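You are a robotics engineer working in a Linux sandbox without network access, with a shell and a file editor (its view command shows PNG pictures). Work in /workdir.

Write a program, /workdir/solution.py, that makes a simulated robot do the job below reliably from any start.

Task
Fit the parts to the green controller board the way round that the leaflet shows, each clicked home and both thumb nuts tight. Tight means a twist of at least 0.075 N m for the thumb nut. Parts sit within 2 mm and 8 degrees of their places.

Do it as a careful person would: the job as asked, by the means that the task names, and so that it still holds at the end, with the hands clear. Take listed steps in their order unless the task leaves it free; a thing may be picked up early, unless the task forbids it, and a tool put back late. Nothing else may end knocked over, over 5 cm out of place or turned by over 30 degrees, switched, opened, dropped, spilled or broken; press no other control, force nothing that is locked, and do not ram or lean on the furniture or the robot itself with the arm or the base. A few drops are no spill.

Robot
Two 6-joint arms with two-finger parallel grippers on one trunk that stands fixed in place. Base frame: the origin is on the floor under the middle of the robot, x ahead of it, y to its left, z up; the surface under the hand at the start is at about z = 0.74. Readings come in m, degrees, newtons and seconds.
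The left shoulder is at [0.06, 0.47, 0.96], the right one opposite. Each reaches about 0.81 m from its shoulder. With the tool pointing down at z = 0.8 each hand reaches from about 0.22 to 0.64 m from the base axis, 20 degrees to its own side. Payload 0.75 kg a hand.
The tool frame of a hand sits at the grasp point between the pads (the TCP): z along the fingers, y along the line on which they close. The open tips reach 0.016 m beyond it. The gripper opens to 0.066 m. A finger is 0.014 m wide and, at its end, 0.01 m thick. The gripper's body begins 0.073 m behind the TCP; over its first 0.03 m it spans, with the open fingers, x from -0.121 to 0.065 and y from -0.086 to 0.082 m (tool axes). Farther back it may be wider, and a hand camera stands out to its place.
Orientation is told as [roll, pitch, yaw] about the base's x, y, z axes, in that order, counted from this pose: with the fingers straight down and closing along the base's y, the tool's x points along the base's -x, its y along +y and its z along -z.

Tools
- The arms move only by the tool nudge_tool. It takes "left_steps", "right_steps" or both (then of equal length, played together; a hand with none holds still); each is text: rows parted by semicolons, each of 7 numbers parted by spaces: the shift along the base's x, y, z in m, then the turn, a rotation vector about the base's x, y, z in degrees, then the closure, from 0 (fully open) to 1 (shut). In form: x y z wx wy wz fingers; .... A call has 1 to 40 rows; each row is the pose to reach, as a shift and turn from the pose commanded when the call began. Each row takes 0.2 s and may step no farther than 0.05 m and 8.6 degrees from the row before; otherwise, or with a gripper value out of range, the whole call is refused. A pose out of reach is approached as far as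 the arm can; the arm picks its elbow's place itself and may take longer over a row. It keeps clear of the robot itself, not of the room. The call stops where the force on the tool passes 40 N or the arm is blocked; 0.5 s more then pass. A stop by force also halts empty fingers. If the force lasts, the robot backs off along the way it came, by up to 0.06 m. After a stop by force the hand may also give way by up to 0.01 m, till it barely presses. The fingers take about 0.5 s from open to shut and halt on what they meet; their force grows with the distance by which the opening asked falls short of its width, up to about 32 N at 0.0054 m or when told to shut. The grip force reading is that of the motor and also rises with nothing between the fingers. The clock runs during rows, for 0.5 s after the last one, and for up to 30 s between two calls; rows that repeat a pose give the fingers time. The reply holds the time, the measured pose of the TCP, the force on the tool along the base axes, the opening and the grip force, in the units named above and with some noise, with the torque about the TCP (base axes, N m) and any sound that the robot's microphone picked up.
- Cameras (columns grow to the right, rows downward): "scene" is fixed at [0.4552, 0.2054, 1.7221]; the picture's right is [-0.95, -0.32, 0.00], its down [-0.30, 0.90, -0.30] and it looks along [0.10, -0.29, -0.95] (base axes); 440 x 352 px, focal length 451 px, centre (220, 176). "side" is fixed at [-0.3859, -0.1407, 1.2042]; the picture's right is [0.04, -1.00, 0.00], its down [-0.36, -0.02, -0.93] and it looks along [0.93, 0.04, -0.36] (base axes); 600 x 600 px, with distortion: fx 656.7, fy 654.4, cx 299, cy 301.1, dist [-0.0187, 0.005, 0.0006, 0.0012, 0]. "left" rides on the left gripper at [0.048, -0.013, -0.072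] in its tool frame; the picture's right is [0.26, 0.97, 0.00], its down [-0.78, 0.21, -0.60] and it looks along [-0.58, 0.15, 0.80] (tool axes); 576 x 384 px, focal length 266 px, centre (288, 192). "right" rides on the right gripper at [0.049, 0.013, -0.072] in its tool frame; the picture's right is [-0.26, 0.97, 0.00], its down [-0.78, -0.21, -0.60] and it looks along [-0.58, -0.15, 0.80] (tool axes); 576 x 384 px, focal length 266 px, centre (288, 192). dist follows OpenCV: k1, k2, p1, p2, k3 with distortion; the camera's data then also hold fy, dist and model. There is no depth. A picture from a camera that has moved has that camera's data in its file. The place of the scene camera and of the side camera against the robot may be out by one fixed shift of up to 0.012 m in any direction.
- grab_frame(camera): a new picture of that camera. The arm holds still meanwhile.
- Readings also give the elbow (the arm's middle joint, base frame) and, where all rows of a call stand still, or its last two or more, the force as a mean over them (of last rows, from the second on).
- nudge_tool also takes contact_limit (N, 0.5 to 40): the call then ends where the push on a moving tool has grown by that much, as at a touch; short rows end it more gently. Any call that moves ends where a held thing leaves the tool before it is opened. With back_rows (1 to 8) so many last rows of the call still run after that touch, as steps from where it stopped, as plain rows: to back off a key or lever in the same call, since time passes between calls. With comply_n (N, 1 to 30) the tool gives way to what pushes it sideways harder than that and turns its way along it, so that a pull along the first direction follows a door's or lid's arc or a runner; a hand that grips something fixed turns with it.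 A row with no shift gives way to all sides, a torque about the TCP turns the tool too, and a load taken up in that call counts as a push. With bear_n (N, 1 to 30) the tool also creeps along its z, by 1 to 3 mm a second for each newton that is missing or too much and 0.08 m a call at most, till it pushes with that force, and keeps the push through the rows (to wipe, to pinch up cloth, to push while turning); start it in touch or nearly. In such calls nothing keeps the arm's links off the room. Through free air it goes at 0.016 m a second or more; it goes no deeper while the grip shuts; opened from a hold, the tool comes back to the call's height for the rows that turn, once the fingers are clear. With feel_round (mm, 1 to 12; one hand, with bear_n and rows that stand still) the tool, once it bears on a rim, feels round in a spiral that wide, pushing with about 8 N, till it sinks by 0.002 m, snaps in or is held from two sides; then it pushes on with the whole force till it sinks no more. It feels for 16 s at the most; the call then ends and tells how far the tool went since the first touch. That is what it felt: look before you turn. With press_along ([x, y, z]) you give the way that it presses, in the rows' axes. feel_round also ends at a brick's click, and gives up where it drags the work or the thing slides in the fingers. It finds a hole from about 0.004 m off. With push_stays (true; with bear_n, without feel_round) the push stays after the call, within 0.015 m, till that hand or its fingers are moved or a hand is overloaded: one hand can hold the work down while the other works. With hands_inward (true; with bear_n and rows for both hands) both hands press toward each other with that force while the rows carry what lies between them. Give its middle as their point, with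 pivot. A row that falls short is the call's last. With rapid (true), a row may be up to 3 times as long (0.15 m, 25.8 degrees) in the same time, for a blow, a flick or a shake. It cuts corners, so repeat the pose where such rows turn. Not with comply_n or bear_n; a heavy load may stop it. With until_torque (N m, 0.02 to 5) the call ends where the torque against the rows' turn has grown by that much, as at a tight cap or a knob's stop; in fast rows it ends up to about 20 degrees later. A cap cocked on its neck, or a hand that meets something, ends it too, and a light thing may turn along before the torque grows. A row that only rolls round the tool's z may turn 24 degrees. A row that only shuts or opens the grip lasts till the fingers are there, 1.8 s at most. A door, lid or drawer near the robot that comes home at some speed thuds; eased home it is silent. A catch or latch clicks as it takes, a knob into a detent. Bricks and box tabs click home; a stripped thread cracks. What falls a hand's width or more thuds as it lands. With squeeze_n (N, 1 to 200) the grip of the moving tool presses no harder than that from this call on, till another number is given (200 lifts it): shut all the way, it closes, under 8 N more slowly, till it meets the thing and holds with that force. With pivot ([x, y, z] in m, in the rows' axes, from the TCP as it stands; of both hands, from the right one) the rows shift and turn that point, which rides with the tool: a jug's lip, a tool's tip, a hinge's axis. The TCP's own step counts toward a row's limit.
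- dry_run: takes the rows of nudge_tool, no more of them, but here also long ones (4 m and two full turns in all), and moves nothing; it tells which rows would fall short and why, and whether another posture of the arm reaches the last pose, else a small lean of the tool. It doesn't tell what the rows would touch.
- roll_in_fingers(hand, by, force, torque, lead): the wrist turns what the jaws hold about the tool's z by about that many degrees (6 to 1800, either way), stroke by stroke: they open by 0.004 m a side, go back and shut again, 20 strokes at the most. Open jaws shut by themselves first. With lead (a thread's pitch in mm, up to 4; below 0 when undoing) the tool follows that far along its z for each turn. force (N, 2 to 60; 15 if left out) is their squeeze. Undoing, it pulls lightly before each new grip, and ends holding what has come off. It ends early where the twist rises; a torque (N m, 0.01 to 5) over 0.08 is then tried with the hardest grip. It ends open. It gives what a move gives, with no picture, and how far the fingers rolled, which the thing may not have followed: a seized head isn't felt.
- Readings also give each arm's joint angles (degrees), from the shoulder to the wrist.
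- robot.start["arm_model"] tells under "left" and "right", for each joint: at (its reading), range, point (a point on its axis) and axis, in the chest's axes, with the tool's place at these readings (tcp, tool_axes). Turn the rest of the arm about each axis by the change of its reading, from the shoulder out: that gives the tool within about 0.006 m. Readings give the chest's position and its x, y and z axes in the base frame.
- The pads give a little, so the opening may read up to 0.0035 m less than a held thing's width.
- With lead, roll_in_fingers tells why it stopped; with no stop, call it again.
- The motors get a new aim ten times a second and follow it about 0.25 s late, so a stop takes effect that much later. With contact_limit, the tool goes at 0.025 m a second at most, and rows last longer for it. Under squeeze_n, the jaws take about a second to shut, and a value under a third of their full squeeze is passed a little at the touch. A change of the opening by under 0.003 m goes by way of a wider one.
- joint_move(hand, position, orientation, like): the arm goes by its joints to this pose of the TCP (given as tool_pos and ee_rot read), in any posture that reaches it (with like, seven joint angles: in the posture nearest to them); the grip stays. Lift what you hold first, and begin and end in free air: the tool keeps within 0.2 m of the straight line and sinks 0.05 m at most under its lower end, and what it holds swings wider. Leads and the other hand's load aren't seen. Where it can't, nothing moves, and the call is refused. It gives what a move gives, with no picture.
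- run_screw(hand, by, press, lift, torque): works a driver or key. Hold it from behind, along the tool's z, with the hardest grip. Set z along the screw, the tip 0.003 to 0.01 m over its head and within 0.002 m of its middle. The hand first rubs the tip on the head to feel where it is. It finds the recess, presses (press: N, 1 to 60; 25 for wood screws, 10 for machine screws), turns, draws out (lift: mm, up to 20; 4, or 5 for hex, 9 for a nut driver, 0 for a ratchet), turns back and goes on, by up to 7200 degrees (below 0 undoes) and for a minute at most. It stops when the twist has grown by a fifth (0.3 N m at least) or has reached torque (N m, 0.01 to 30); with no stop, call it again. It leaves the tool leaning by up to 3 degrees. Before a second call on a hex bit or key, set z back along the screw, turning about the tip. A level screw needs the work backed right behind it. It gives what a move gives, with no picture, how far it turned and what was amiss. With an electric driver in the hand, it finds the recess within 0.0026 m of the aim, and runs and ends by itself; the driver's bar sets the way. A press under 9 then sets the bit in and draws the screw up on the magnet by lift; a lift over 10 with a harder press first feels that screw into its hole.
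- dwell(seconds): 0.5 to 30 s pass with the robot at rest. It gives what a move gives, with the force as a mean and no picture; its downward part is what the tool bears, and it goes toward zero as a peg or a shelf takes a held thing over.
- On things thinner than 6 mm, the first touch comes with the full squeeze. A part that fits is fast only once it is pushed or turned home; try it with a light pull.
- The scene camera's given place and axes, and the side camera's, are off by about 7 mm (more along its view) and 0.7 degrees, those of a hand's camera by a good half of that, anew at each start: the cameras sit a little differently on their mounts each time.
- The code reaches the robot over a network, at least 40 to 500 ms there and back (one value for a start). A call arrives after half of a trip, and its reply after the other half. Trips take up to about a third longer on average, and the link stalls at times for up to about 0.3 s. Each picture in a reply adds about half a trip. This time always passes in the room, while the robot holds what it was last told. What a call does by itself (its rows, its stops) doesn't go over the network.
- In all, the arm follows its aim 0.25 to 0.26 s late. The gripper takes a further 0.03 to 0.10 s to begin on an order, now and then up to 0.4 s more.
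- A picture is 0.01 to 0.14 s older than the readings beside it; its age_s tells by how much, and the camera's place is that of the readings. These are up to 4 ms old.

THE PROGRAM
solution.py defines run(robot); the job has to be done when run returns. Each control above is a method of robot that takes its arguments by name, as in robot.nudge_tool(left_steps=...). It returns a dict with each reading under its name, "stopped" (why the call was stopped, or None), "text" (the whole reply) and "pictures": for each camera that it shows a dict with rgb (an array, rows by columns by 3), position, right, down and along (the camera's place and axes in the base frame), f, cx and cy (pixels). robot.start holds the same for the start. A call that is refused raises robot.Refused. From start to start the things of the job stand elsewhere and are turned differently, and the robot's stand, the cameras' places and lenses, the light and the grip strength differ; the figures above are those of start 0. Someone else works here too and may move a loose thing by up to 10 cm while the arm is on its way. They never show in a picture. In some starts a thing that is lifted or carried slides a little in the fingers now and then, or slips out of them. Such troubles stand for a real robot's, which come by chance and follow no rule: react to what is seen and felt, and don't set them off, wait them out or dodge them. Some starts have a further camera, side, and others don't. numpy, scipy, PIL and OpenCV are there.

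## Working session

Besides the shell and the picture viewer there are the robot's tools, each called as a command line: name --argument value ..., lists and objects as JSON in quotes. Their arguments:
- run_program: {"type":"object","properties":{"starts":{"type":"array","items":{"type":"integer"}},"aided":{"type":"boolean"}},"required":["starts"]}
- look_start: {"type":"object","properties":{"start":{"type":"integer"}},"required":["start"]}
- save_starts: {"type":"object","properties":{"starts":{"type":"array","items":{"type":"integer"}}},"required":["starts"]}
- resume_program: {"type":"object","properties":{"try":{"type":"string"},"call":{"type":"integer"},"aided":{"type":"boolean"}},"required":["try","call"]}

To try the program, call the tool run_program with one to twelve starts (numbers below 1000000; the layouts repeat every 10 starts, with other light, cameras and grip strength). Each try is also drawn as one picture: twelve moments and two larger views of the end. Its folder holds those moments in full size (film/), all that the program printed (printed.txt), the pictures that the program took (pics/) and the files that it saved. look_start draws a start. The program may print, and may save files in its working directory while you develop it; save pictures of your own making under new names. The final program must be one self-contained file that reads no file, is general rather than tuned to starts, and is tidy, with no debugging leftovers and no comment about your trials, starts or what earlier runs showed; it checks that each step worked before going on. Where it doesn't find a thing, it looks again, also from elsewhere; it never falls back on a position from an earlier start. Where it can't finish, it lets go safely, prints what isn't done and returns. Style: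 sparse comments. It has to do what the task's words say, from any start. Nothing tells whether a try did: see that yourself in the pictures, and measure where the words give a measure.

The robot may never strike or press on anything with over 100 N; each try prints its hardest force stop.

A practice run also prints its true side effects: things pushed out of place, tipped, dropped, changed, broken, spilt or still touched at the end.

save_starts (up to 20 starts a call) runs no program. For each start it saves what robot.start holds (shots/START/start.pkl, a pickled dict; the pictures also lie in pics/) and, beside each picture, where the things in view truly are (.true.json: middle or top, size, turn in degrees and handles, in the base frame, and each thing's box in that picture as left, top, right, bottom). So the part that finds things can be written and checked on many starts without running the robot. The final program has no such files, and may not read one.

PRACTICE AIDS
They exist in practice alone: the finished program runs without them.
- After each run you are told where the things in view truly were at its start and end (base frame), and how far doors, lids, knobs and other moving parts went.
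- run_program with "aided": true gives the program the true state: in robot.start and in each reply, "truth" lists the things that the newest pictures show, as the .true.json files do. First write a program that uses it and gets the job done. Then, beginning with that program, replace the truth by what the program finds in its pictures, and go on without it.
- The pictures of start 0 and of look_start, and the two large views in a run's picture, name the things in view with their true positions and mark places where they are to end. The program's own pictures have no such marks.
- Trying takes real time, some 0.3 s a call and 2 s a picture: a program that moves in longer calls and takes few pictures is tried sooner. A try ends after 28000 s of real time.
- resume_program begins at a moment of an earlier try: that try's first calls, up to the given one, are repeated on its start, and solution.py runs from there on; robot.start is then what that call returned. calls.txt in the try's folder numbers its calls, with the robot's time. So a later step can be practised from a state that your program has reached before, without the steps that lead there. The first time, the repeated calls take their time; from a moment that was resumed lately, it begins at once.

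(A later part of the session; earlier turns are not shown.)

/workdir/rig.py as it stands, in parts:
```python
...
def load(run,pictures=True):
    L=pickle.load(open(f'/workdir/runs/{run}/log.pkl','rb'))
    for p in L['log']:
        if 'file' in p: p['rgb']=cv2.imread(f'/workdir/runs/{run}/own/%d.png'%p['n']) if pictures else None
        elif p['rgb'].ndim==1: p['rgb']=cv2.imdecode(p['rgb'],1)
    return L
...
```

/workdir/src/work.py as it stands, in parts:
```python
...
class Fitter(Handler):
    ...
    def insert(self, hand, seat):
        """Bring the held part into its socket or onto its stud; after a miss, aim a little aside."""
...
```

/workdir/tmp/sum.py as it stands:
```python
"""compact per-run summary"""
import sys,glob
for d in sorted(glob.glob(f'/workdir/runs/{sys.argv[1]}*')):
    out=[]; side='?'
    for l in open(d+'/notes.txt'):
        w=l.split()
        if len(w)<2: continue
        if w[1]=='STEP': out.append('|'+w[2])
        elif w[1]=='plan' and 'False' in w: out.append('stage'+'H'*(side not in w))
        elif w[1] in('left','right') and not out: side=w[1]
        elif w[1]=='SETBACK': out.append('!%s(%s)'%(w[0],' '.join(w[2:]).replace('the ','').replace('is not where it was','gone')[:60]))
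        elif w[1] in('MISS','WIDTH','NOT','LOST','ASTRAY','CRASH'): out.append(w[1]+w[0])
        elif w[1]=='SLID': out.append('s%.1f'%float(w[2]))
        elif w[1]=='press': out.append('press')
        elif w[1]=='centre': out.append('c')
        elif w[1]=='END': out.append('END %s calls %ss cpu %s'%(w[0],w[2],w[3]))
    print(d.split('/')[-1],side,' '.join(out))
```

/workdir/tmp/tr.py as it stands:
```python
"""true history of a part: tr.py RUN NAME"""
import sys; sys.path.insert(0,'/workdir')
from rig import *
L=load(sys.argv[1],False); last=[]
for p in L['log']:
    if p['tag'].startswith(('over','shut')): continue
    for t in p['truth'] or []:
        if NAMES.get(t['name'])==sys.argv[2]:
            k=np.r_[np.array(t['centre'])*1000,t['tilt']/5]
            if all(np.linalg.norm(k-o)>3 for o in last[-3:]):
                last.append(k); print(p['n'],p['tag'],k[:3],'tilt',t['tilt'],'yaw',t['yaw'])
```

```bash
cd /workdir; python tmp/sum.py 033 | cut -c1-900; grep -h YAWS runs/033_*/notes.txt | sed 's/\.0//g' | cut -c1-90
```

```text
033_start103 right |0 |1 |2 stageH |3 |4 !249(relay gone) stage |5 stage !375(arm stopped short: stopped in row 3 (right hand): held thing) LOST376 stage |6 press |7 |8 c c |9 !712(nut gone) c c c |10 |11 |12 |13 END 1028 calls 1416s cpu 157
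033_start113 right |0 |1 !106(grip on driver failed) |2 stageH |3 |4 stage |5 stage s1.7 |6 press |7 s2.0 |8 c c |9 c c |10 |11 |12 |13 !932(fingers did not get round knob) END 999 calls 1464s cpu 97
033_start90 right |0 |1 |2 stage |3 |4 |5 stageH |6 |7 |8 c c |9 stage c c c c c |10 |11 |12 stage |13 END 878 calls 1490s cpu 99
033_start91 right |0 |1 s4.0 |2 stage |3 |4 |5 press |6 stage !309(fingers did not get round radio) stage s3.3 |7 |8 c c c |9 stage c c |10 !695(wide terminal gone) stageH !708(wide terminal gone) !725(wide terminal gone) !743(wide terminal gone) !774(wide terminal gone) !804(wide terminal gone) !834(wide terminal gone) stageH |11 |12 !1008(fuse gone) s2.3 |13 END 1100 calls 1932s cpu 318
033_start92 right |0 |1 !81(driver gone) stage |2 s3.0 |3 |4 s4.9 |5 stageH s2.2 |6 s2.3 |7 |8 stage c c c |9 stage c c |10 |11 |12 |13 !831(knob gone) !852(grip on knob failed) END 891 calls 1265s cpu 121
033_start93 right |0 |1 |2 stageH !163(driver gone) |3 |4 !252(relay gone) stage |5 stage |6 |7 |8 c c c |9 c c |10 |11 |12 |13 END 916 calls 1525s cpu 95
033_start94 left |0 |1 |2 |3 stage |4 s1.6 |5 press |6 press |7 |8 c c c |9 c c c |10 |11 |12 |13 END 781 calls 1094s cpu 65
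033_start95 left |0 !57(driver gone) |1 |2 stage !137(driver gone) |3 !190(relay gone) |4 stage |5 press |6 press |7 |8 c c c c c c c c |9 s1.8 c c c |10 |11 |12 |13 END 857 calls 1367s cpu 92
033_start96 right |0 stageH !126(grip on driver failed) !149(fingers did not get round driver) !171(grip on driver failed) !199(grip on driver failed) |1 !258(grip on driver failed) |2 stage |3 |4 |5 stage |6 MISS501 MISS514 MISS527 MISS540 MISS554 !556(radio did not go in) |7 stage !619(display is out of reach) stage !623(display is out of reach) stage !644(display is out of reach) !682(display gone) !716(display gone) stage !761(display is out of reach) !787(display gone) stage !788(display is out of reach) stage !788(display is out of reach) !815(display gone) !833(display gone) !854(display gone) !879(display gone) !939(display gone) |10 stage |11 stage |12 !1076(fuse gone) |13 !1154(knob gone) |7 stageH |8 !1313(nut gone) stage c |9 stage !1476(nut is out of reach) stage !1480(nut is out of reach) stage !1501(nut is out of reach) !1527(nut gone) !1537(nut gone) !1572(nut gone) !1587
033_start97 left |0 |1 |2 !130(driver gone) !191(driver gone) !204(driver gone) !234(driver gone) !263(driver gone) stageH !278(driver gone) !306(driver gone) !332(driver gone) !389(driver gone) !459(no driver was found) !513(driver gone) stage !527(driver is out of reach) !539(driver gone) |3 |4 |5 press |6 |7 |8 c c c c c |9 stage c c !1081(arm stopped short: stopped in row 7 (left hand): held thing ) c c |10 |11 |12 |13 |2 !1276(driver gone) !1291(driver gone) !1342(driver gone) !1368(driver gone) !1460(driver gone) !1496(driver gone) !1534(driver gone) !1564(driver gone) !1585(driver gone) !1631(driver gone) !1661(driver gone) !1695(driver gone) !1718(driver gone) !1769(driver gone) END 1771 calls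 3801s cpu 1407
033_start98 right |0 |1 |2 stage |3 |4 |5 stage |6 stageH press |7 |8 c c |9 !558(nut gone) c c c c |10 |11 stage |12 |13 s1.4 END 894 calls 1407s cpu 93
033_start99 right |0 !63(grip on driver failed) |1 |2 stageH |3 |4 stage |5 stageH press |6 press |7 stageH |8 c c c c c |9 c c |10 |11 !854(narrow terminal is out of place in fingers) |12 |13 !949(knob gone) END 983 calls 1399s cpu 90
695 YAWS [89 148 -153 -93 -34 26 86 -170 -149 -164]
869 YAWS [-72 -10 51 112 173 -127 -66 22 43 22]
635 YAWS [83 144 -155 -94 -33 27 87 148 167 147]
777 YAWS [-72 -11 51 112 173 -127 -67 22 42 21]
538 YAWS [-1 59 120 -178 -115 -52 11 96 116 94]
723 YAWS [156 -140 -78 -18 43 104 164 -106 -91 -106]
524 YAWS [154 -139 -77 -15 45 105 166 -112 -112 -112]
682 YAWS [-27 38 99 160 -140 -80 -20 70 70 70 70 70 70]
564 YAWS [-1 60 121 -177 -115 -51 11 108 114 96]
718 YAWS [8 69 130 -169 -109 -48 12 109 121 109]
615 YAWS [83 143 -156 -95 -34 26 85 -163 -164 -177]
751 YAWS [-101 -39 22 83 143 -157 -96 -2 -3 -2]
515 YAWS [96 159 -140 -78 -17 43 104 -168 -168 -168 -168]
652 YAWS [7 66 126 -174 -114 -54 6 -40 175]
601 YAWS [-5 55 117 -180 -118 -56 6 93 108 93]
734 YAWS [-74 -16 41 99 157 -142 -82 30 48 30]
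1471 YAWS [63 136 -163 -104 -44 16 77 154 159 154]
914 YAWS [-110 -46 15 75 136 -164 -104 4 -3 -14]
1115 YAWS [50 66 50]
548 YAWS [161 -139 -77 -16 44 104 164 -99 -87 -99]
704 YAWS [-11 49 109 170 -128 -67 -6 91 109 88]
667 YAWS [119 -179 -118 -55 7 70 133 -149 -149 -149]
791 YAWS [-39 22 83 143 -157 -95 -34 59 59 59]
```

```bash
cd /workdir; cat > tmp/nut2.py <<'E'
"""twist after plain strokes: free ones against last ones"""
import sys,glob,os; sys.path.insert(0,'/workdir')
from rig import *
free=[];last=[]
for d in sorted(sum((glob.glob(f'/workdir/runs/{a}*') for a in sys.argv[1:]),[])):
    L=load(os.path.basename(d),False); side=L['extra']['main']; C=[c for c in L['calls'] if c['tag']=='tighten' and c['name']!='dry_run']
    tz=lambda c:c['reply'][side+'_ft_torque'][2]; w=lambda c:c['reply'][side+'_gripper_width']*1000
    seq=[]
    for i in range(1,len(C)-1):
        if w(C[i])<18.5 and w(C[i+1])>20 and C[i]['name']=='nudge_tool':
            j=i
            while w(C[j-1])<18.5: j-=1
            plain=not any('until_torque' in c['args'] for c in C[j:i+1])
            end=i+3>=len(C) or C[i+3]['n']-C[i]['n']>6
            if plain: (last if end else free).append((tz(C[i]),tz(C[i])-tz(C[i+1]),tz(C[i])-tz(C[j]),int(d.split('start')[1])))
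for n,a in (('free',free),('last',last)):
    a=np.array(a); print(n,len(a)); 
    for k in range(3): print('  ',np.percentile(a[:,k],[0,5,25,50,75,95,100]))
print(np.array(sorted(last))[:8])
E
python tmp/nut2.py 032 033; head -3 runs/033_start96/notes.txt | cut -c1-250; awk '$1<=130' runs/033_start96/notes.txt | tail -n +3 | cut -c1-130
```

```text
free 215
   [-0.07 -0.04  0.    0.04  0.07  0.11  0.24]
   [-0.19 -0.08 -0.02  0.02  0.05  0.11  0.24]
   [-0.11 -0.08  0.    0.04  0.08  0.16  0.24]
last 43
   [-0.12  0.    0.11  0.14  0.2   0.29  0.3 ]
   [-0.17  0.    0.09  0.14  0.17  0.3   0.33]
   [-0.17 -0.01  0.13  0.15  0.24  0.34  0.37]
[[ -0.12  -0.17  -0.17 103.  ]
 [ -0.03  -0.05  -0.02  97.  ]
 [  0.     0.    -0.05  94.  ]
 [  0.02   0.     0.03  91.  ]
 [  0.06   0.02   0.1   88.  ]
 [  0.07   0.04   0.08  90.  ]
 [  0.07   0.09   0.14  99.  ]
 [  0.11   0.06   0.15  84.  ]]
40 right [-0.0 -0.3 0.3 -1.5 -0.2 0.8] [4.1 1.9 -9.7 -0.7 1.1 -0.3] [586.9 -160.8 761.9] -135
53 nut:280 pro:576 nut:291 dri:126 rad:151 fus:216 nar:154 dis:688 rel:346 rel:557 wid:171 dri:37 dri:46 kno:59
53 STEP 0 driver
53 STEP 0 driver
56 helper 81
58 helper 62
60 helper 84
62 helper 39
62 waists [0.5 0.8] [0.2 0.0 0.0]
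65 inspect driver 132 0.75 [-1.7 2.0 0.5] 0.00 [644.9 133.5 751.0]
65 plan driver left False 18 33 [644.9 133.5 751.0]
70   sight 79 0.60 [0.0 0.4 0.3]
84   down [0.5 -0.7 1.7] 0.06
85   sight 77 0.59 [0.4 0.3 0.2]
86   width -1.76 -0.26 4.45
87   hand 45 0.52 -1.80
90   hand 35 0.47 0.10
94   set down [2.2 -0.9 0.1]
103 inspect driver 112 0.62 [-0.5 0.4 -3.2] 0.00 [443.5 -62.5 751.0]
103 plan driver right True 5.12 -36 [443.5 -62.5 751.0]
108   sight 100 0.65 [0.9 -1.6 2.0]
122   down [-0.1 -0.4 0.8] 0.56
123   sight 100 0.69 [0.7 0.4 0.3]
124   width 6.00 0.32 -2.28
125   hand 72 0.64 0.10
126 SETBACK the grip on the driver failed
130 inspect driver 116 0.67 [-0.7 -0.5 -1.2] 0.00 [443.9 -60.6 751.0]
130 plan driver right True 8.35 36 [443.9 -60.6 751.0]
```

```bash
cd /workdir; head -2 runs/033_start97/notes.txt | cut -c1-250; awk '$1>=120 && $1<=545' runs/033_start97/notes.txt | cut -c1-130 | grep -v SETBACK; echo; awk '$1>=685 && $1<=860' runs/033_start91/notes.txt | cut -c1-130 | grep -v SETBACK | head -30; python tmp/tr.py 033_start91 "wide terminal"
```

```text
39 left [0.0 0.2 -0.6 -3.3 -2.1 -1.2] [-4.3 -1.5 1.5 -0.3 -0.0 -0.3] [527.6 192.6 762.1] -92
52 nut:287 pro:740 nut:247 rad:324 rel:550 rel:555 wid:305 dis:751 fus:219 dri:122 nar:136 dri:97 kno:44
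130 inspect driver -56 0.31 [3.6 -11.9 92.9] 0.00 [383.4 150.9 751.0]
191 inspect driver 58 0.14 [-10.1 6.2 -89.8] 116 [376.6 223.3 755.6]
204 inspect driver -2.14 0.14 [15.7 -1.2 10.5] 100 [313.2 184.0 764.0]
234 inspect driver -4.68 0.27 [-10.7 -1.3 59.6] 101 [535.8 138.2 769.3]
245 helper 72
247 helper 74
249 helper 109
251 helper 84
251 waists [0.8 -0.3] [0.9 0.0 0.2]
263 inspect driver 66 0.14 [-3.3 -23.7 -12.5] 94 [473.9 -57.6 748.7]
273 plan driver right False 177 141 [439.5 -208.9 750.3]
278   sight 0.01 -0.00 [0.0 -40.0 -0.0]
306 inspect driver 63 0.25 [-10.7 -19.0 -110.8] 117 [244.2 -208.3 756.1]
332 inspect driver 55 0.23 [0.1 17.8 7.4] 131 [209.3 25.7 758.4]
389 inspect driver 66 0.23 [-4.5 -15.7 92.2] 120 [399.3 224.2 749.4]
513 inspect driver 46 0.17 [-9.9 18.9 -53.1] 125 [221.3 240.9 760.4]
527 inspect driver 46 0.50 [-16.2 5.1 115.4] 175 [580.0 284.9 755.6]
527 plan driver left False inf None [580.0 284.9 755.6]
539 inspect driver 54 0.36 [-3.3 -3.5 -37.2] 37 [579.7 283.6 771.2]
539 STEP 3 relay

686 helper 64
688 helper 55
690 helper 63
692 helper 48
692 waists [-0.5 -1.2] [-1.7 -1.5 -0.4]
695 inspect wide terminal -73 0.00 [-11.0 22.7 51.1] 0.00 [561.6 108.5 751.5]
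703 inspect wide terminal 250 0.35 [1.7 -3.8 -14.9] 0.00 [591.6 79.8 751.5]
703 plan wide terminal left False 12 30 [591.6 79.8 751.5]
708   sight 170 0.19 [9.4 -3.0 -11.6]
725 inspect wide terminal 245 0.34 [-3.9 0.9 -173.6] 0.00 [591.8 79.9 751.5]
743 inspect wide terminal 162 0.27 [-1.3 -13.4 -143.1] 0.00 [594.9 83.4 751.5]
774 inspect wide terminal 349 0.12 [13.8 -0.2 2.1] 95 [519.9 -157.7 771.3]
804 inspect wide terminal 375 0.12 [-14.8 -10.0 17.9] 82 [557.7 -142.4 764.5]
834 inspect wide terminal 399 0.13 [3.5 -3.4 12.8] 87 [548.0 -146.1 770.6]
6  [543. 124. 751.] tilt 0 yaw -150.0
533 hover nut [595.  78. 747.] tilt 90 yaw -155.0
921 inspect wide terminal [424. -48. 751.] tilt 0 yaw -19.0
963 inspect narrow terminal [ 536. -134.  774.] tilt 0 yaw -136.0
```

```bash
cd /workdir && ls && wc -l src/*.py && ls runs | tail -15
```

```text
__pycache__
bmap.py
bmap2.py
bmap3.py
bmap4.py
bmap5.py
build.py
calib.py
carve.py
crops.py
dev.py
fing.py
fing2.py
mont.py
pdata.py
pics
plot.py
pshow.py
rig.py
runs
sh2.py
shots
show.py
solution.py
src
start0
tmp
vis.py
xh.py
  219 src/board.py
  121 src/geometry.py
  199 src/hand.py
  164 src/match.py
  202 src/plan.py
  188 src/scene.py
  101 src/shapes.py
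  262 src/survey.py
   87 src/view.py
  461 src/work.py
 2004 total
032_start87
032_start88
032_start89
033_start103
033_start113
033_start90
033_start91
033_start92
033_start93
033_start94
033_start95
033_start96
033_start97
033_start98
033_start99
```

```bash
cd /workdir && cat src/work.py
```

```text
from plan import *

TIGHT = 0.09  # N m
THREAD = 1750  # a nut can't be down before it has turned this far
ALL_ROUND = [dict(spins=spins, slant=42) for spins in ((-150, -120, -90), (-30, 0, 30), (90, 120, 150))]
ASIDE = [(0, 0), (-1.7, 0), (1.7, 0), (0, -1.2), (0, 1.2)]


def note(*things):
    pass


def tag(text):
    pass


def found(match, shape, share):
    return match.share > share and match.score > 0.04 * shape.radius ** 2


def in_place(part, view):
    match = best_shift(part.shape, part.T, close_ups(part.shape, part.T, [view], 8), level_grid(6, 0.2))
    note('  placed', match.score / part.shape.radius ** 2, match.share, (inv(part.T) @ match.T)[:2, 3])
    return match.share > 0.25 and norm(match.T - part.T) < (4.5 if part.name == 'nut' else 2.4)


def triangulated(shape, T, views):
    """The pose that suits all the views, the last of them most; they also tell the error in its height."""
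    T = refine(shape, T, close_ups(shape, T, views), level_grid(3, 0.1), steps=(3,)).T
    rows, wanted = [(0, 0, 1)], [0]
    for view, doubt in zip(views[::-1], (0.22, 0.35, 0.45)):
        sight = view.camera[:3, 3] - apply(T, shape.centre)
        seen = best_shift(shape, T, close_ups(shape, T, [view]), level_grid(4, 0.1)).T
        rows += list(np.c_[np.eye(2), -sight[:2] / sight[2]] / doubt)
        wanted += list((seen - T)[:2, 3] / doubt)
    return shifted(T, np.linalg.lstsq(np.array(rows), wanted, rcond=None)[0].clip(-3, 3))


def squared(held, grasp, shape):
    """A part's pose in the tool's frame once the pads have centred it and turned it parallel."""
    ideal = inv(grasp.hold)
    centre = apply(ideal, shape.centre)
    pitched = turned(ideal, centre, rotvec(held @ grasp.hold) * (0, 1, 0))
    return shifted(pitched, (apply(held, shape.centre) - centre) * (1, 0, 1))


def load_shift(hand, view):
    """How far the held part is from its assumed place, in the one direction that the camera can tell, or None."""
    load = hand.load
    way = np.cross((0, 1, 0), load.centre - hand.mount[:3, 3])
    way /= norm(way)
    patch = Patch(view, hand.mount, load.centre, load.shape.radius + 7, load.shape.radius / 45)
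    match = best_shift(load.shape, load.T, [patch], level_grid(5, 0.1) @ (way, (0, 0.3, 0), (0, 0, 0)))
    shift = (match.T - load.T)[:3, 3] @ way
    note('  hand', match.score, match.share, shift)
    return shift * way if match.share > 0.22 and abs(shift) < 4.8 else None


class Handler(Planner):
    """Picks parts up and puts them down."""

    def inspect(self, part):
        """Look at a loose part and its neighbours from close by; from all round if it may have fallen over."""
        hands = [hand for hand in self.hands if hand.sightings]
        hands.sort(key=lambda hand: max(norm(part.centre - SHOULDER[hand.side]), 650) + 30 * (hand is self.helper))
        tag('inspect ' + part.name)
        upset = part.name in self.upset
        views = [self.look_at(hands[0], part.centre, 135, **way) for way in (ALL_ROUND if upset else [{}])]
        views = [view.without([BEAM, self.leaflet]) for view in views if view]
        if not views:
            return []
        T = search_fallen(part.shape, part.T, views, TABLE).T if upset else part.T
        if tilt(T) < 15 and T[2, 3] < TABLE + 8:
            match = search(part.shape, pose(None, (*T[:2, 3], TABLE)), views, 10)[0]
        else:
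            match = refine(part.shape, T, close_ups(part.shape, T, views), level_grid(2, 0.1))
        note('inspect', part.name, match.score, match.share, untwist(inv(part.T) @ match.T)[[0, 1, 5]], tilt(match.T), apply(match.T, part.shape.centre))
        if found(match, part.shape, 0.35 if tilt(match.T) < 1 else 0.42):
            part.T, part.score, part.share = match
        else:
            self.doubt(part)
        self.observe(views[-1:], faintest=0.3)
        if part not in self.loose:
            raise Setback('the %s is not where it was' % part.name)
        return views

    def opening(self, part, T, least):
        """A width at which the fingers pass between a part and its neighbours."""
        gap = self.gauge(part, table=False)

        def room(width):
            points = np.vstack([apply(lifted(T, height), finger_points(width)) for height in (0, 8)])
            return min(gap(points), (width - least) / 2, 6.5) - width / 1000

        return max(np.arange(min(least + 5, OPEN - 1), OPEN, 2), key=room)

    def sight(self, hand, part, views):
        """Check on a part that the hand is about to grip, and add the picture to the views of it."""
        view = hand.look().without([BEAM, self.leaflet])
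        match = refine(part.shape, part.T, close_ups(part.shape, part.T, [view], 8), level_grid(6, 0.2))
        change = untwist(inv(part.T) @ match.T)
        note('  sight', match.score, match.share, change[[0, 1, 5]])
        if not found(match, part.shape, 0.28) or norm(change[:2]) > 5.5 or abs(change[5]) > 9:
            self.doubt(part)
            raise Setback('the %s is not where it was' % part.name)
        part.T = match.T
        views.append(view)
        return triangulated(part.shape, part.T, views)

    def pick(self, part, plan, views):
        hand, grasp = plan.hand, plan.grasp
        hold = inv(part.T) @ plan.start @ grasp.hold
        views = [view for view in views if view.hand is hand]
        width = self.opening(part, part.T @ hold, grasp.width)
        tag('hover ' + part.name)
        hand.grip(width)
        self.travel(hand, lifted(part.T @ hold, 35))
        T = self.sight(hand, part, views)
        tag('down ' + part.name)
        error = hand.descend(T @ hold, 1.4)
        note('  down', error, T[2, 3] - TABLE)
        if norm(error) > (3 if plan.final else 5):
            raise Setback('the fingers did not get round the %s' % part.name)
        T = self.sight(hand, part, views)
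        tag('shut ' + part.name)
        hand.grip(0)
        note('  width', hand.width - grasp.width, T[2, 3] - TABLE, heading((inv(part.T) @ plan.start)[:3, 0]))
        hand.load = Part(part.name, squared(inv(hand.tool) @ T @ hold @ inv(grasp.hold), grasp, part.shape))
        shift = load_shift(hand, hand.look())
        seen = shift is not None and norm(shift) < 3
        if not (seen and -2.8 < hand.width - grasp.width < 0.1 if plan.final else hand.width > 6):
            part.T, hand.load = part.T @ hold @ inv(grasp.hold), None
            hand.grip(width)
            raise Setback('the grip on the %s failed' % part.name)
        self.loose.remove(part)
        if seen:
            hand.load.T = shifted(hand.load.T, shift)
        else:
            self.upset.add(part.name)
        self.lift(hand)

    def bring(self, hand, place, most=np.inf):
        """Carry the held part to well above a place and see how far it has slid; returns the view from there."""
        tag('carry')
        self.travel(hand, hand.pose_at(self.raised(hand, place @ inv(hand.load.T), CARRY)))
        tag('over ' + hand.load.name)
        view = hand.look()
        shift, down = load_shift(hand, view), -hand.tool[2, :3] * (1, 0, 1)
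        if (np.inf if shift is None else norm(shift)) > most:
            raise Setback('the %s is out of place in the fingers' % hand.load.name)
        if shift is None:
            return view
        if norm(shift) > 0.6 and shift @ down > 0.12 * norm(shift):
            slide = down * min(shift @ shift / (shift @ down), 6)
            shift = slide + shift * (1 - slide @ shift / (shift @ shift))
            note('SLID', norm(slide))
        hand.load.T = shifted(hand.load.T, shift)
        return view

    def release(self, hand, T, spare):
        part = Part(hand.load.name, T)
        hand.rest()
        hand.load = None
        hand.grip(hand.width + spare)
        return part

    def set_down(self, hand, place):
        tag('stage')
        self.bring(hand, place)
        note('  set down', hand.descend(lifted(place @ inv(hand.load.T), 1), 3))
        hand.glide(lifted(place @ inv(hand.load.T), -1.5))
        part = self.release(hand, place, 14)
        part.score = np.inf
        self.loose.append(part)
        if part.fallen:
            self.lose(part)
        hand.rise(30)

    def put_back(self, hand):
        """Leave the held part on a free spot of the table."""
        part = Part(hand.load.name, hand.tool @ hand.load.T)
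        held = Choice(0, Grasp(inv(hand.load.T), hand.width + 3, 0), part.T)
        plan = self.staging(part, hand, [held], [Choice(grasp.cost, grasp, None) for grasp in grasps(part.name)])
        if plan.cost == np.inf:
            raise Setback('there is no room to put the %s down' % part.name)
        self.set_down(hand, plan.goal)


class Fitter(Handler):
    """Fits parts to the board."""

    def seat_seen(self, view, seat):
        """A seat's pose as the board's print shows it from here."""
        marks = register(view, self.board, 2)
        local = seat if marks is None else view.camera @ inv(marks[0]) @ inv(self.board) @ seat
        note('  board', marks and len(marks[1][0]), untwist(inv(seat) @ local))
        return local if norm((local - seat)[:3, 3]) < 3 else seat

    def push(self, hand, T, force):
        """Push down towards T, harder step by step, until something snaps or the force is reached."""
        for more in (0, 5, 5, 5, 5, 5, 5):
            if hand.snapped or hand.force[2] > force:
                break
            hand.glide(T, push=more)
            note('   ', more, (hand.tool - T)[:3, 3] @ self.board[:3, :3], hand.force[2], hand.snapped)

    def insert(self, hand, seat):
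        """Bring the held part into its socket or onto its stud; after a miss, aim a little aside."""
        name, fit = hand.load.name, FITS[hand.load.name]
        for aside in ASIDE:
            place = self.seat_seen(self.bring(hand, seat, 1.2 if any(aside) else 5), seat)
            T = place @ inv(hand.load.T)
            aim, hand.snapped = shifted(T, rz(heading(T[:3, 1]) - 90)[:, :2] @ aside), False
            note('  over', hand.descend(lifted(aim, fit.depth + 1.5)), aside)
            tag('push ' + name)
            hand.glide(lifted(aim, fit.depth - 3), 0.4)
            note('    in', (hand.tool - T)[:3, 3] @ self.board[:3, :3], hand.force[2])
            self.push(hand, aim, 9 if name == 'nut' else 18)
            if self.on_thread(hand) if name == 'nut' else hand.snapped or (hand.tool - T)[2, 3] < 3.7:
                return self.release(hand, place, 8)
            note('MISS')
            hand.rest()
            hand.line(lifted(aim, 30))
        self.upset.add(name)
        raise Setback('the %s did not go in' % name)

    def on_thread(self, hand):
        """Give the nut a first turn and try it with a light pull."""
        start = hand.tool[2, 3]
        hand.spin(min(hand.aim[5] + 100, self.spin_room(hand, hand.aim)[1]))
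        hand.rest()
        for _ in range(6):
            hand.rise(3)
            note('    pull', hand.tool[2, 3] - start, hand.force[2])
            if hand.tool[2, 3] - start > 2.5:
                return False
            if hand.force[2] < -13:
                return True
        return False

    def spin_room(self, hand, q):
        """The widest range of the wrist's roll in which the gripper keeps clear of everything."""
        gap, rolls = self.gauge(), np.arange(-150, 151, 10)
        runs = ndimage.label([self.room(gap, hand.pose_at(np.r_[q[:5], roll]), BODY) > 8 for roll in rolls])[0]
        if runs.astype(bool).sum() < 4:
            raise Setback('there is no room to turn the nut')
        return rolls[runs == np.bincount(runs)[1:].argmax() + 1][[0, -1]]

    def take_nut(self, hand, T, roll):
        """Let go of the nut, roll the wrist back and grip it anew."""
        hand.grip(25)
        hand.spin(roll)
        if norm((T - hand.tool)[:3, 3] * (0.9, 0.9, 1)) > 1.7:
            hand.line(lifted(T, 30))
            note('  centre', hand.descend(T))
            hand.rest()
        hand.grip(0)
        note('   grip', hand.width, (hand.tool - T)[:3, 3])
        if not 13 < hand.width < 18:
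            raise Setback('the fingers missed the nut')

    def tighten(self, hand, nut):
        """Run the nut down stroke by stroke, until it stands up to more than the twist asked for."""
        tag('tighten')
        for lean in np.arange(0, 7, 1.5):
            T = tool_pose(apply(nut.T, (0, 0, 6 + lean / 6)), heading(hand.outward(nut.centre)), lean)
            q = hand.solve(T @ pose(None, (0, 0, -13.6)))
            if q[2] > 42:
                break
        first, last = self.spin_room(hand, q)
        T = hand.pose_at(np.r_[q[:5], first]) @ pose(None, (-0.5, 0, 0))
        note('  strokes', lean, q, first, last)
        hand.grip(25)
        self.travel(hand, lifted(T, 30))
        tight = False
        for _ in range(int(3300 / (last - first)) + 2):
            self.take_nut(hand, T, first)
            if tight:
                # A stop on torque turns the wrist back a little, so the last stroke is a plain one.
                hand.spin(min(first + 150, last))
                break
            if nut.turned + last - first < THREAD:
                hand.spin(last)
            elif hand.meets_twist(last, TIGHT):
                tight = nut.turned > THREAD and hand.aim[5] - first < 60
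                hand.rest()
            nut.turned += hand.aim[5] - first
            note('     ', nut.turned, tight, hand.aim[5], hand.reply[hand.side + '_ft_torque'][2])
        hand.grip(25)
        hand.rise(30)
        return tight

    def press(self, hand, part):
        """Press a part home with the fingertips."""
        tag('press ' + part.name)
        gap = self.gauge(part)
        choice = min((self.choose(hand, gap, part.shape, part.T, grasp) for grasp in presses(part.name)), key=cost_of)
        if choice.cost == np.inf:
            raise Setback('there is no room to press the %s home' % part.name)
        T = choice.place @ choice.grasp.hold
        self.travel(hand, lifted(T, 35))
        hand.grip(choice.grasp.width)
        hand.snapped = False
        note('  press', 180 - tilt(T), hand.descend(lifted(T, 5), 1.3))
        hand.glide(lifted(T, 1), 0.4)
        self.push(hand, T, 26)
        hand.line(lifted(T, 30))
        return hand.snapped

    def calibrate_helper(self):
        hand = self.helper
        tag('helper')
        x = 40 * np.sign(apply(inv(self.board), SHOULDER[hand.side])[0])
        board = None
        for spins in ((120, 150), (-30, 0, 30), (-120, -150), (-90, 90)):
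            view = self.look_at(hand, apply(self.board, (x, -10, 0)), 200, spins=spins)
            if view is None:
                continue
            if board is None:
                seen = spot_board(view)[1]
                seen = seen if seen[:3, 0] @ self.board[:3, 0] > 0 else seen @ pose(rz(180))
            marks = register(view, seen if board is None else board, 12 if board is None else 8)
            note('helper', marks and len(marks[1][0]))
            if marks:
                hand.sightings.append((view.joints, marks[1]))
                board = calibrate(hand, seen if board is None else board, True)
        if board is None:
            raise Setback('the second hand could not see the board')
        self.join_frames(board)

    def join_frames(self, board):
        """Find both waists' errors from where each arm sees the board."""
        def apart(turns):
            A, B = (turned(T, SHOULDER[hand.side], (0, 0, turn))
                    for T, hand, turn in zip((self.board, board), (self.main, self.helper), turns))
            return np.r_[untwist(inv(A) @ B)[[0, 1, 5]] / (2, 2, 0.3), turns / 2]

        turns = least_squares(apart, np.zeros(2)).x
        note('waists', turns, apart(turns)[:3] * (2, 2, 0.3))
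        self.main.offsets[0] += turns[0]
        self.helper.offsets[0] += turns[1]
        change = turned(pose(), SHOULDER[self.main.side], (0, 0, turns[0]))
        self.board, self.leaflet = change @ self.board, (change @ self.leaflet[0], *self.leaflet[1:])
        self.ground = [apply(change, (*point, 0))[:2] for point in self.ground]
        for part in self.loose + self.fitted:
            part.T = change @ part.T

    def fetch(self, step):
        """Move a loose part one stage on: to a better spot on the table, or onto its seat."""
        seat = self.board @ pose(None, step[1:])
        plan, part = min(((self.plan(part, seat), part) for part in self.seek(step.name)),
                         key=lambda pair: pair[0].cost + 6 * self.doubted(pair[1]))
        if plan.hand is self.helper and not self.helper.sightings:
            return self.calibrate_helper()
        views = self.inspect(part)
        plan = self.plan(part, seat)
        if plan.cost == np.inf:
            for other in self.loose:
                if other is not part and other.share < 0.5 and other.distance(part.centre) < 120:
                    self.doubt(other)
            plan = self.plan(part, seat)
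        note('plan', step.name, plan.hand.side, plan.final, plan.cost, plan.grasp and lean_of(plan.grasp.hold), part.centre)
        if plan.cost == np.inf:
            self.doubts.append(copy(part))
            raise Setback('the %s is out of reach' % step.name)
        if not plan.hand.sightings:
            return self.calibrate_helper()
        self.pick(part, plan, views)
        if not plan.final:
            return self.set_down(plan.hand, plan.goal)
        part = self.placed[step] = self.insert(plan.hand, plan.goal)
        plan.hand.rise(30)
        part.home = plan.hand.snapped and step.name != 'nut'

    def finish(self, step):
        """Tighten a placed nut or press a part home. One that is off its seat or won't go home counts as loose again."""
        part, nut = self.placed[step], step.name == 'nut'
        part.tries += 1
        tag('left ' + part.name)
        view = self.look_at(self.main, part.centre, 135)
        if view and not in_place(part, view) or part.tries > 3 and not nut:
            note('ASTRAY')
            part.score = np.inf
            self.upset.add(step.name)
            self.loose.append(self.placed.pop(step))
        else:
            part.home = (self.tighten if nut else self.press)(self.main, part)

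    def free_hand(self):
        """Get the working hand up and empty, whatever it was doing."""
        hand = self.active
        if hand is None:
            return
        tag('free')
        if hand.load:
            hand.grip(0)
        elif hand.closure == 1 and hand.width > 6:
            hand.grip(hand.width + 9)
        self.lift(hand)
        if hand.load and hand.width > 6:
            self.put_back(hand)
        elif hand.load:
            note('LOST')
            part, hand.load = Part(hand.load.name, hand.tool @ hand.load.T), None
            self.lose(part)
            self.upset.add(part.name)
            hand.grip(OPEN)
            self.search_board(part.name)

    def done(self, step):
        return step in self.placed and self.placed[step].home

    def fit(self, step):
        """Work on one step until it is done or has gone wrong too often."""
        self.failures, self.doubts = [], []
        note('STEP', STEPS.index(step), step.name)
        for _ in range(14):
            try:
                self.free_hand()
                (self.finish if step in self.placed else self.fetch)(step)
            except Exception as setback:
                note('SETBACK', setback)
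                self.failures.append(self.trying)
            if self.done(step):
                return

    def withdraw(self):
        for _ in range(4):
            try:
                self.free_hand()
                if self.active:
                    self.park(self.active)
                return
            except Setback as setback:
                note('SETBACK', setback)
                self.failures.append(self.trying)
        print('The hand could not be cleared.')

    def work(self):
        self.wake()
        self.find_board()
        note(self.main.side, self.main.offsets, self.main.mount_shift, self.board[:3, 3], heading(self.board[:3, 0]))
        tag('survey')
        self.survey()
        note(' '.join('%s:%d' % (p.name[:3], p.score) for p in self.loose))
        display = next(step for step in STEPS if step.name == 'display')
        for step in STEPS * 2:
            if not self.done(step) and (step.name != 'nut' or self.done(display)):
                self.fit(step)


def run(robot):
    fitter = Fitter(robot)
    try:
        fitter.work()
    except Setback as setback:
        print('Stopped: %s.' % setback)
    finally:
        fitter.withdraw()
    missing = ['%s at (%d, %d)' % step[:3] for step in STEPS if not fitter.done(step)]
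    print('Not done: %s.' % ', '.join(missing) if missing else 'All parts are home and both nuts are tight.')
```

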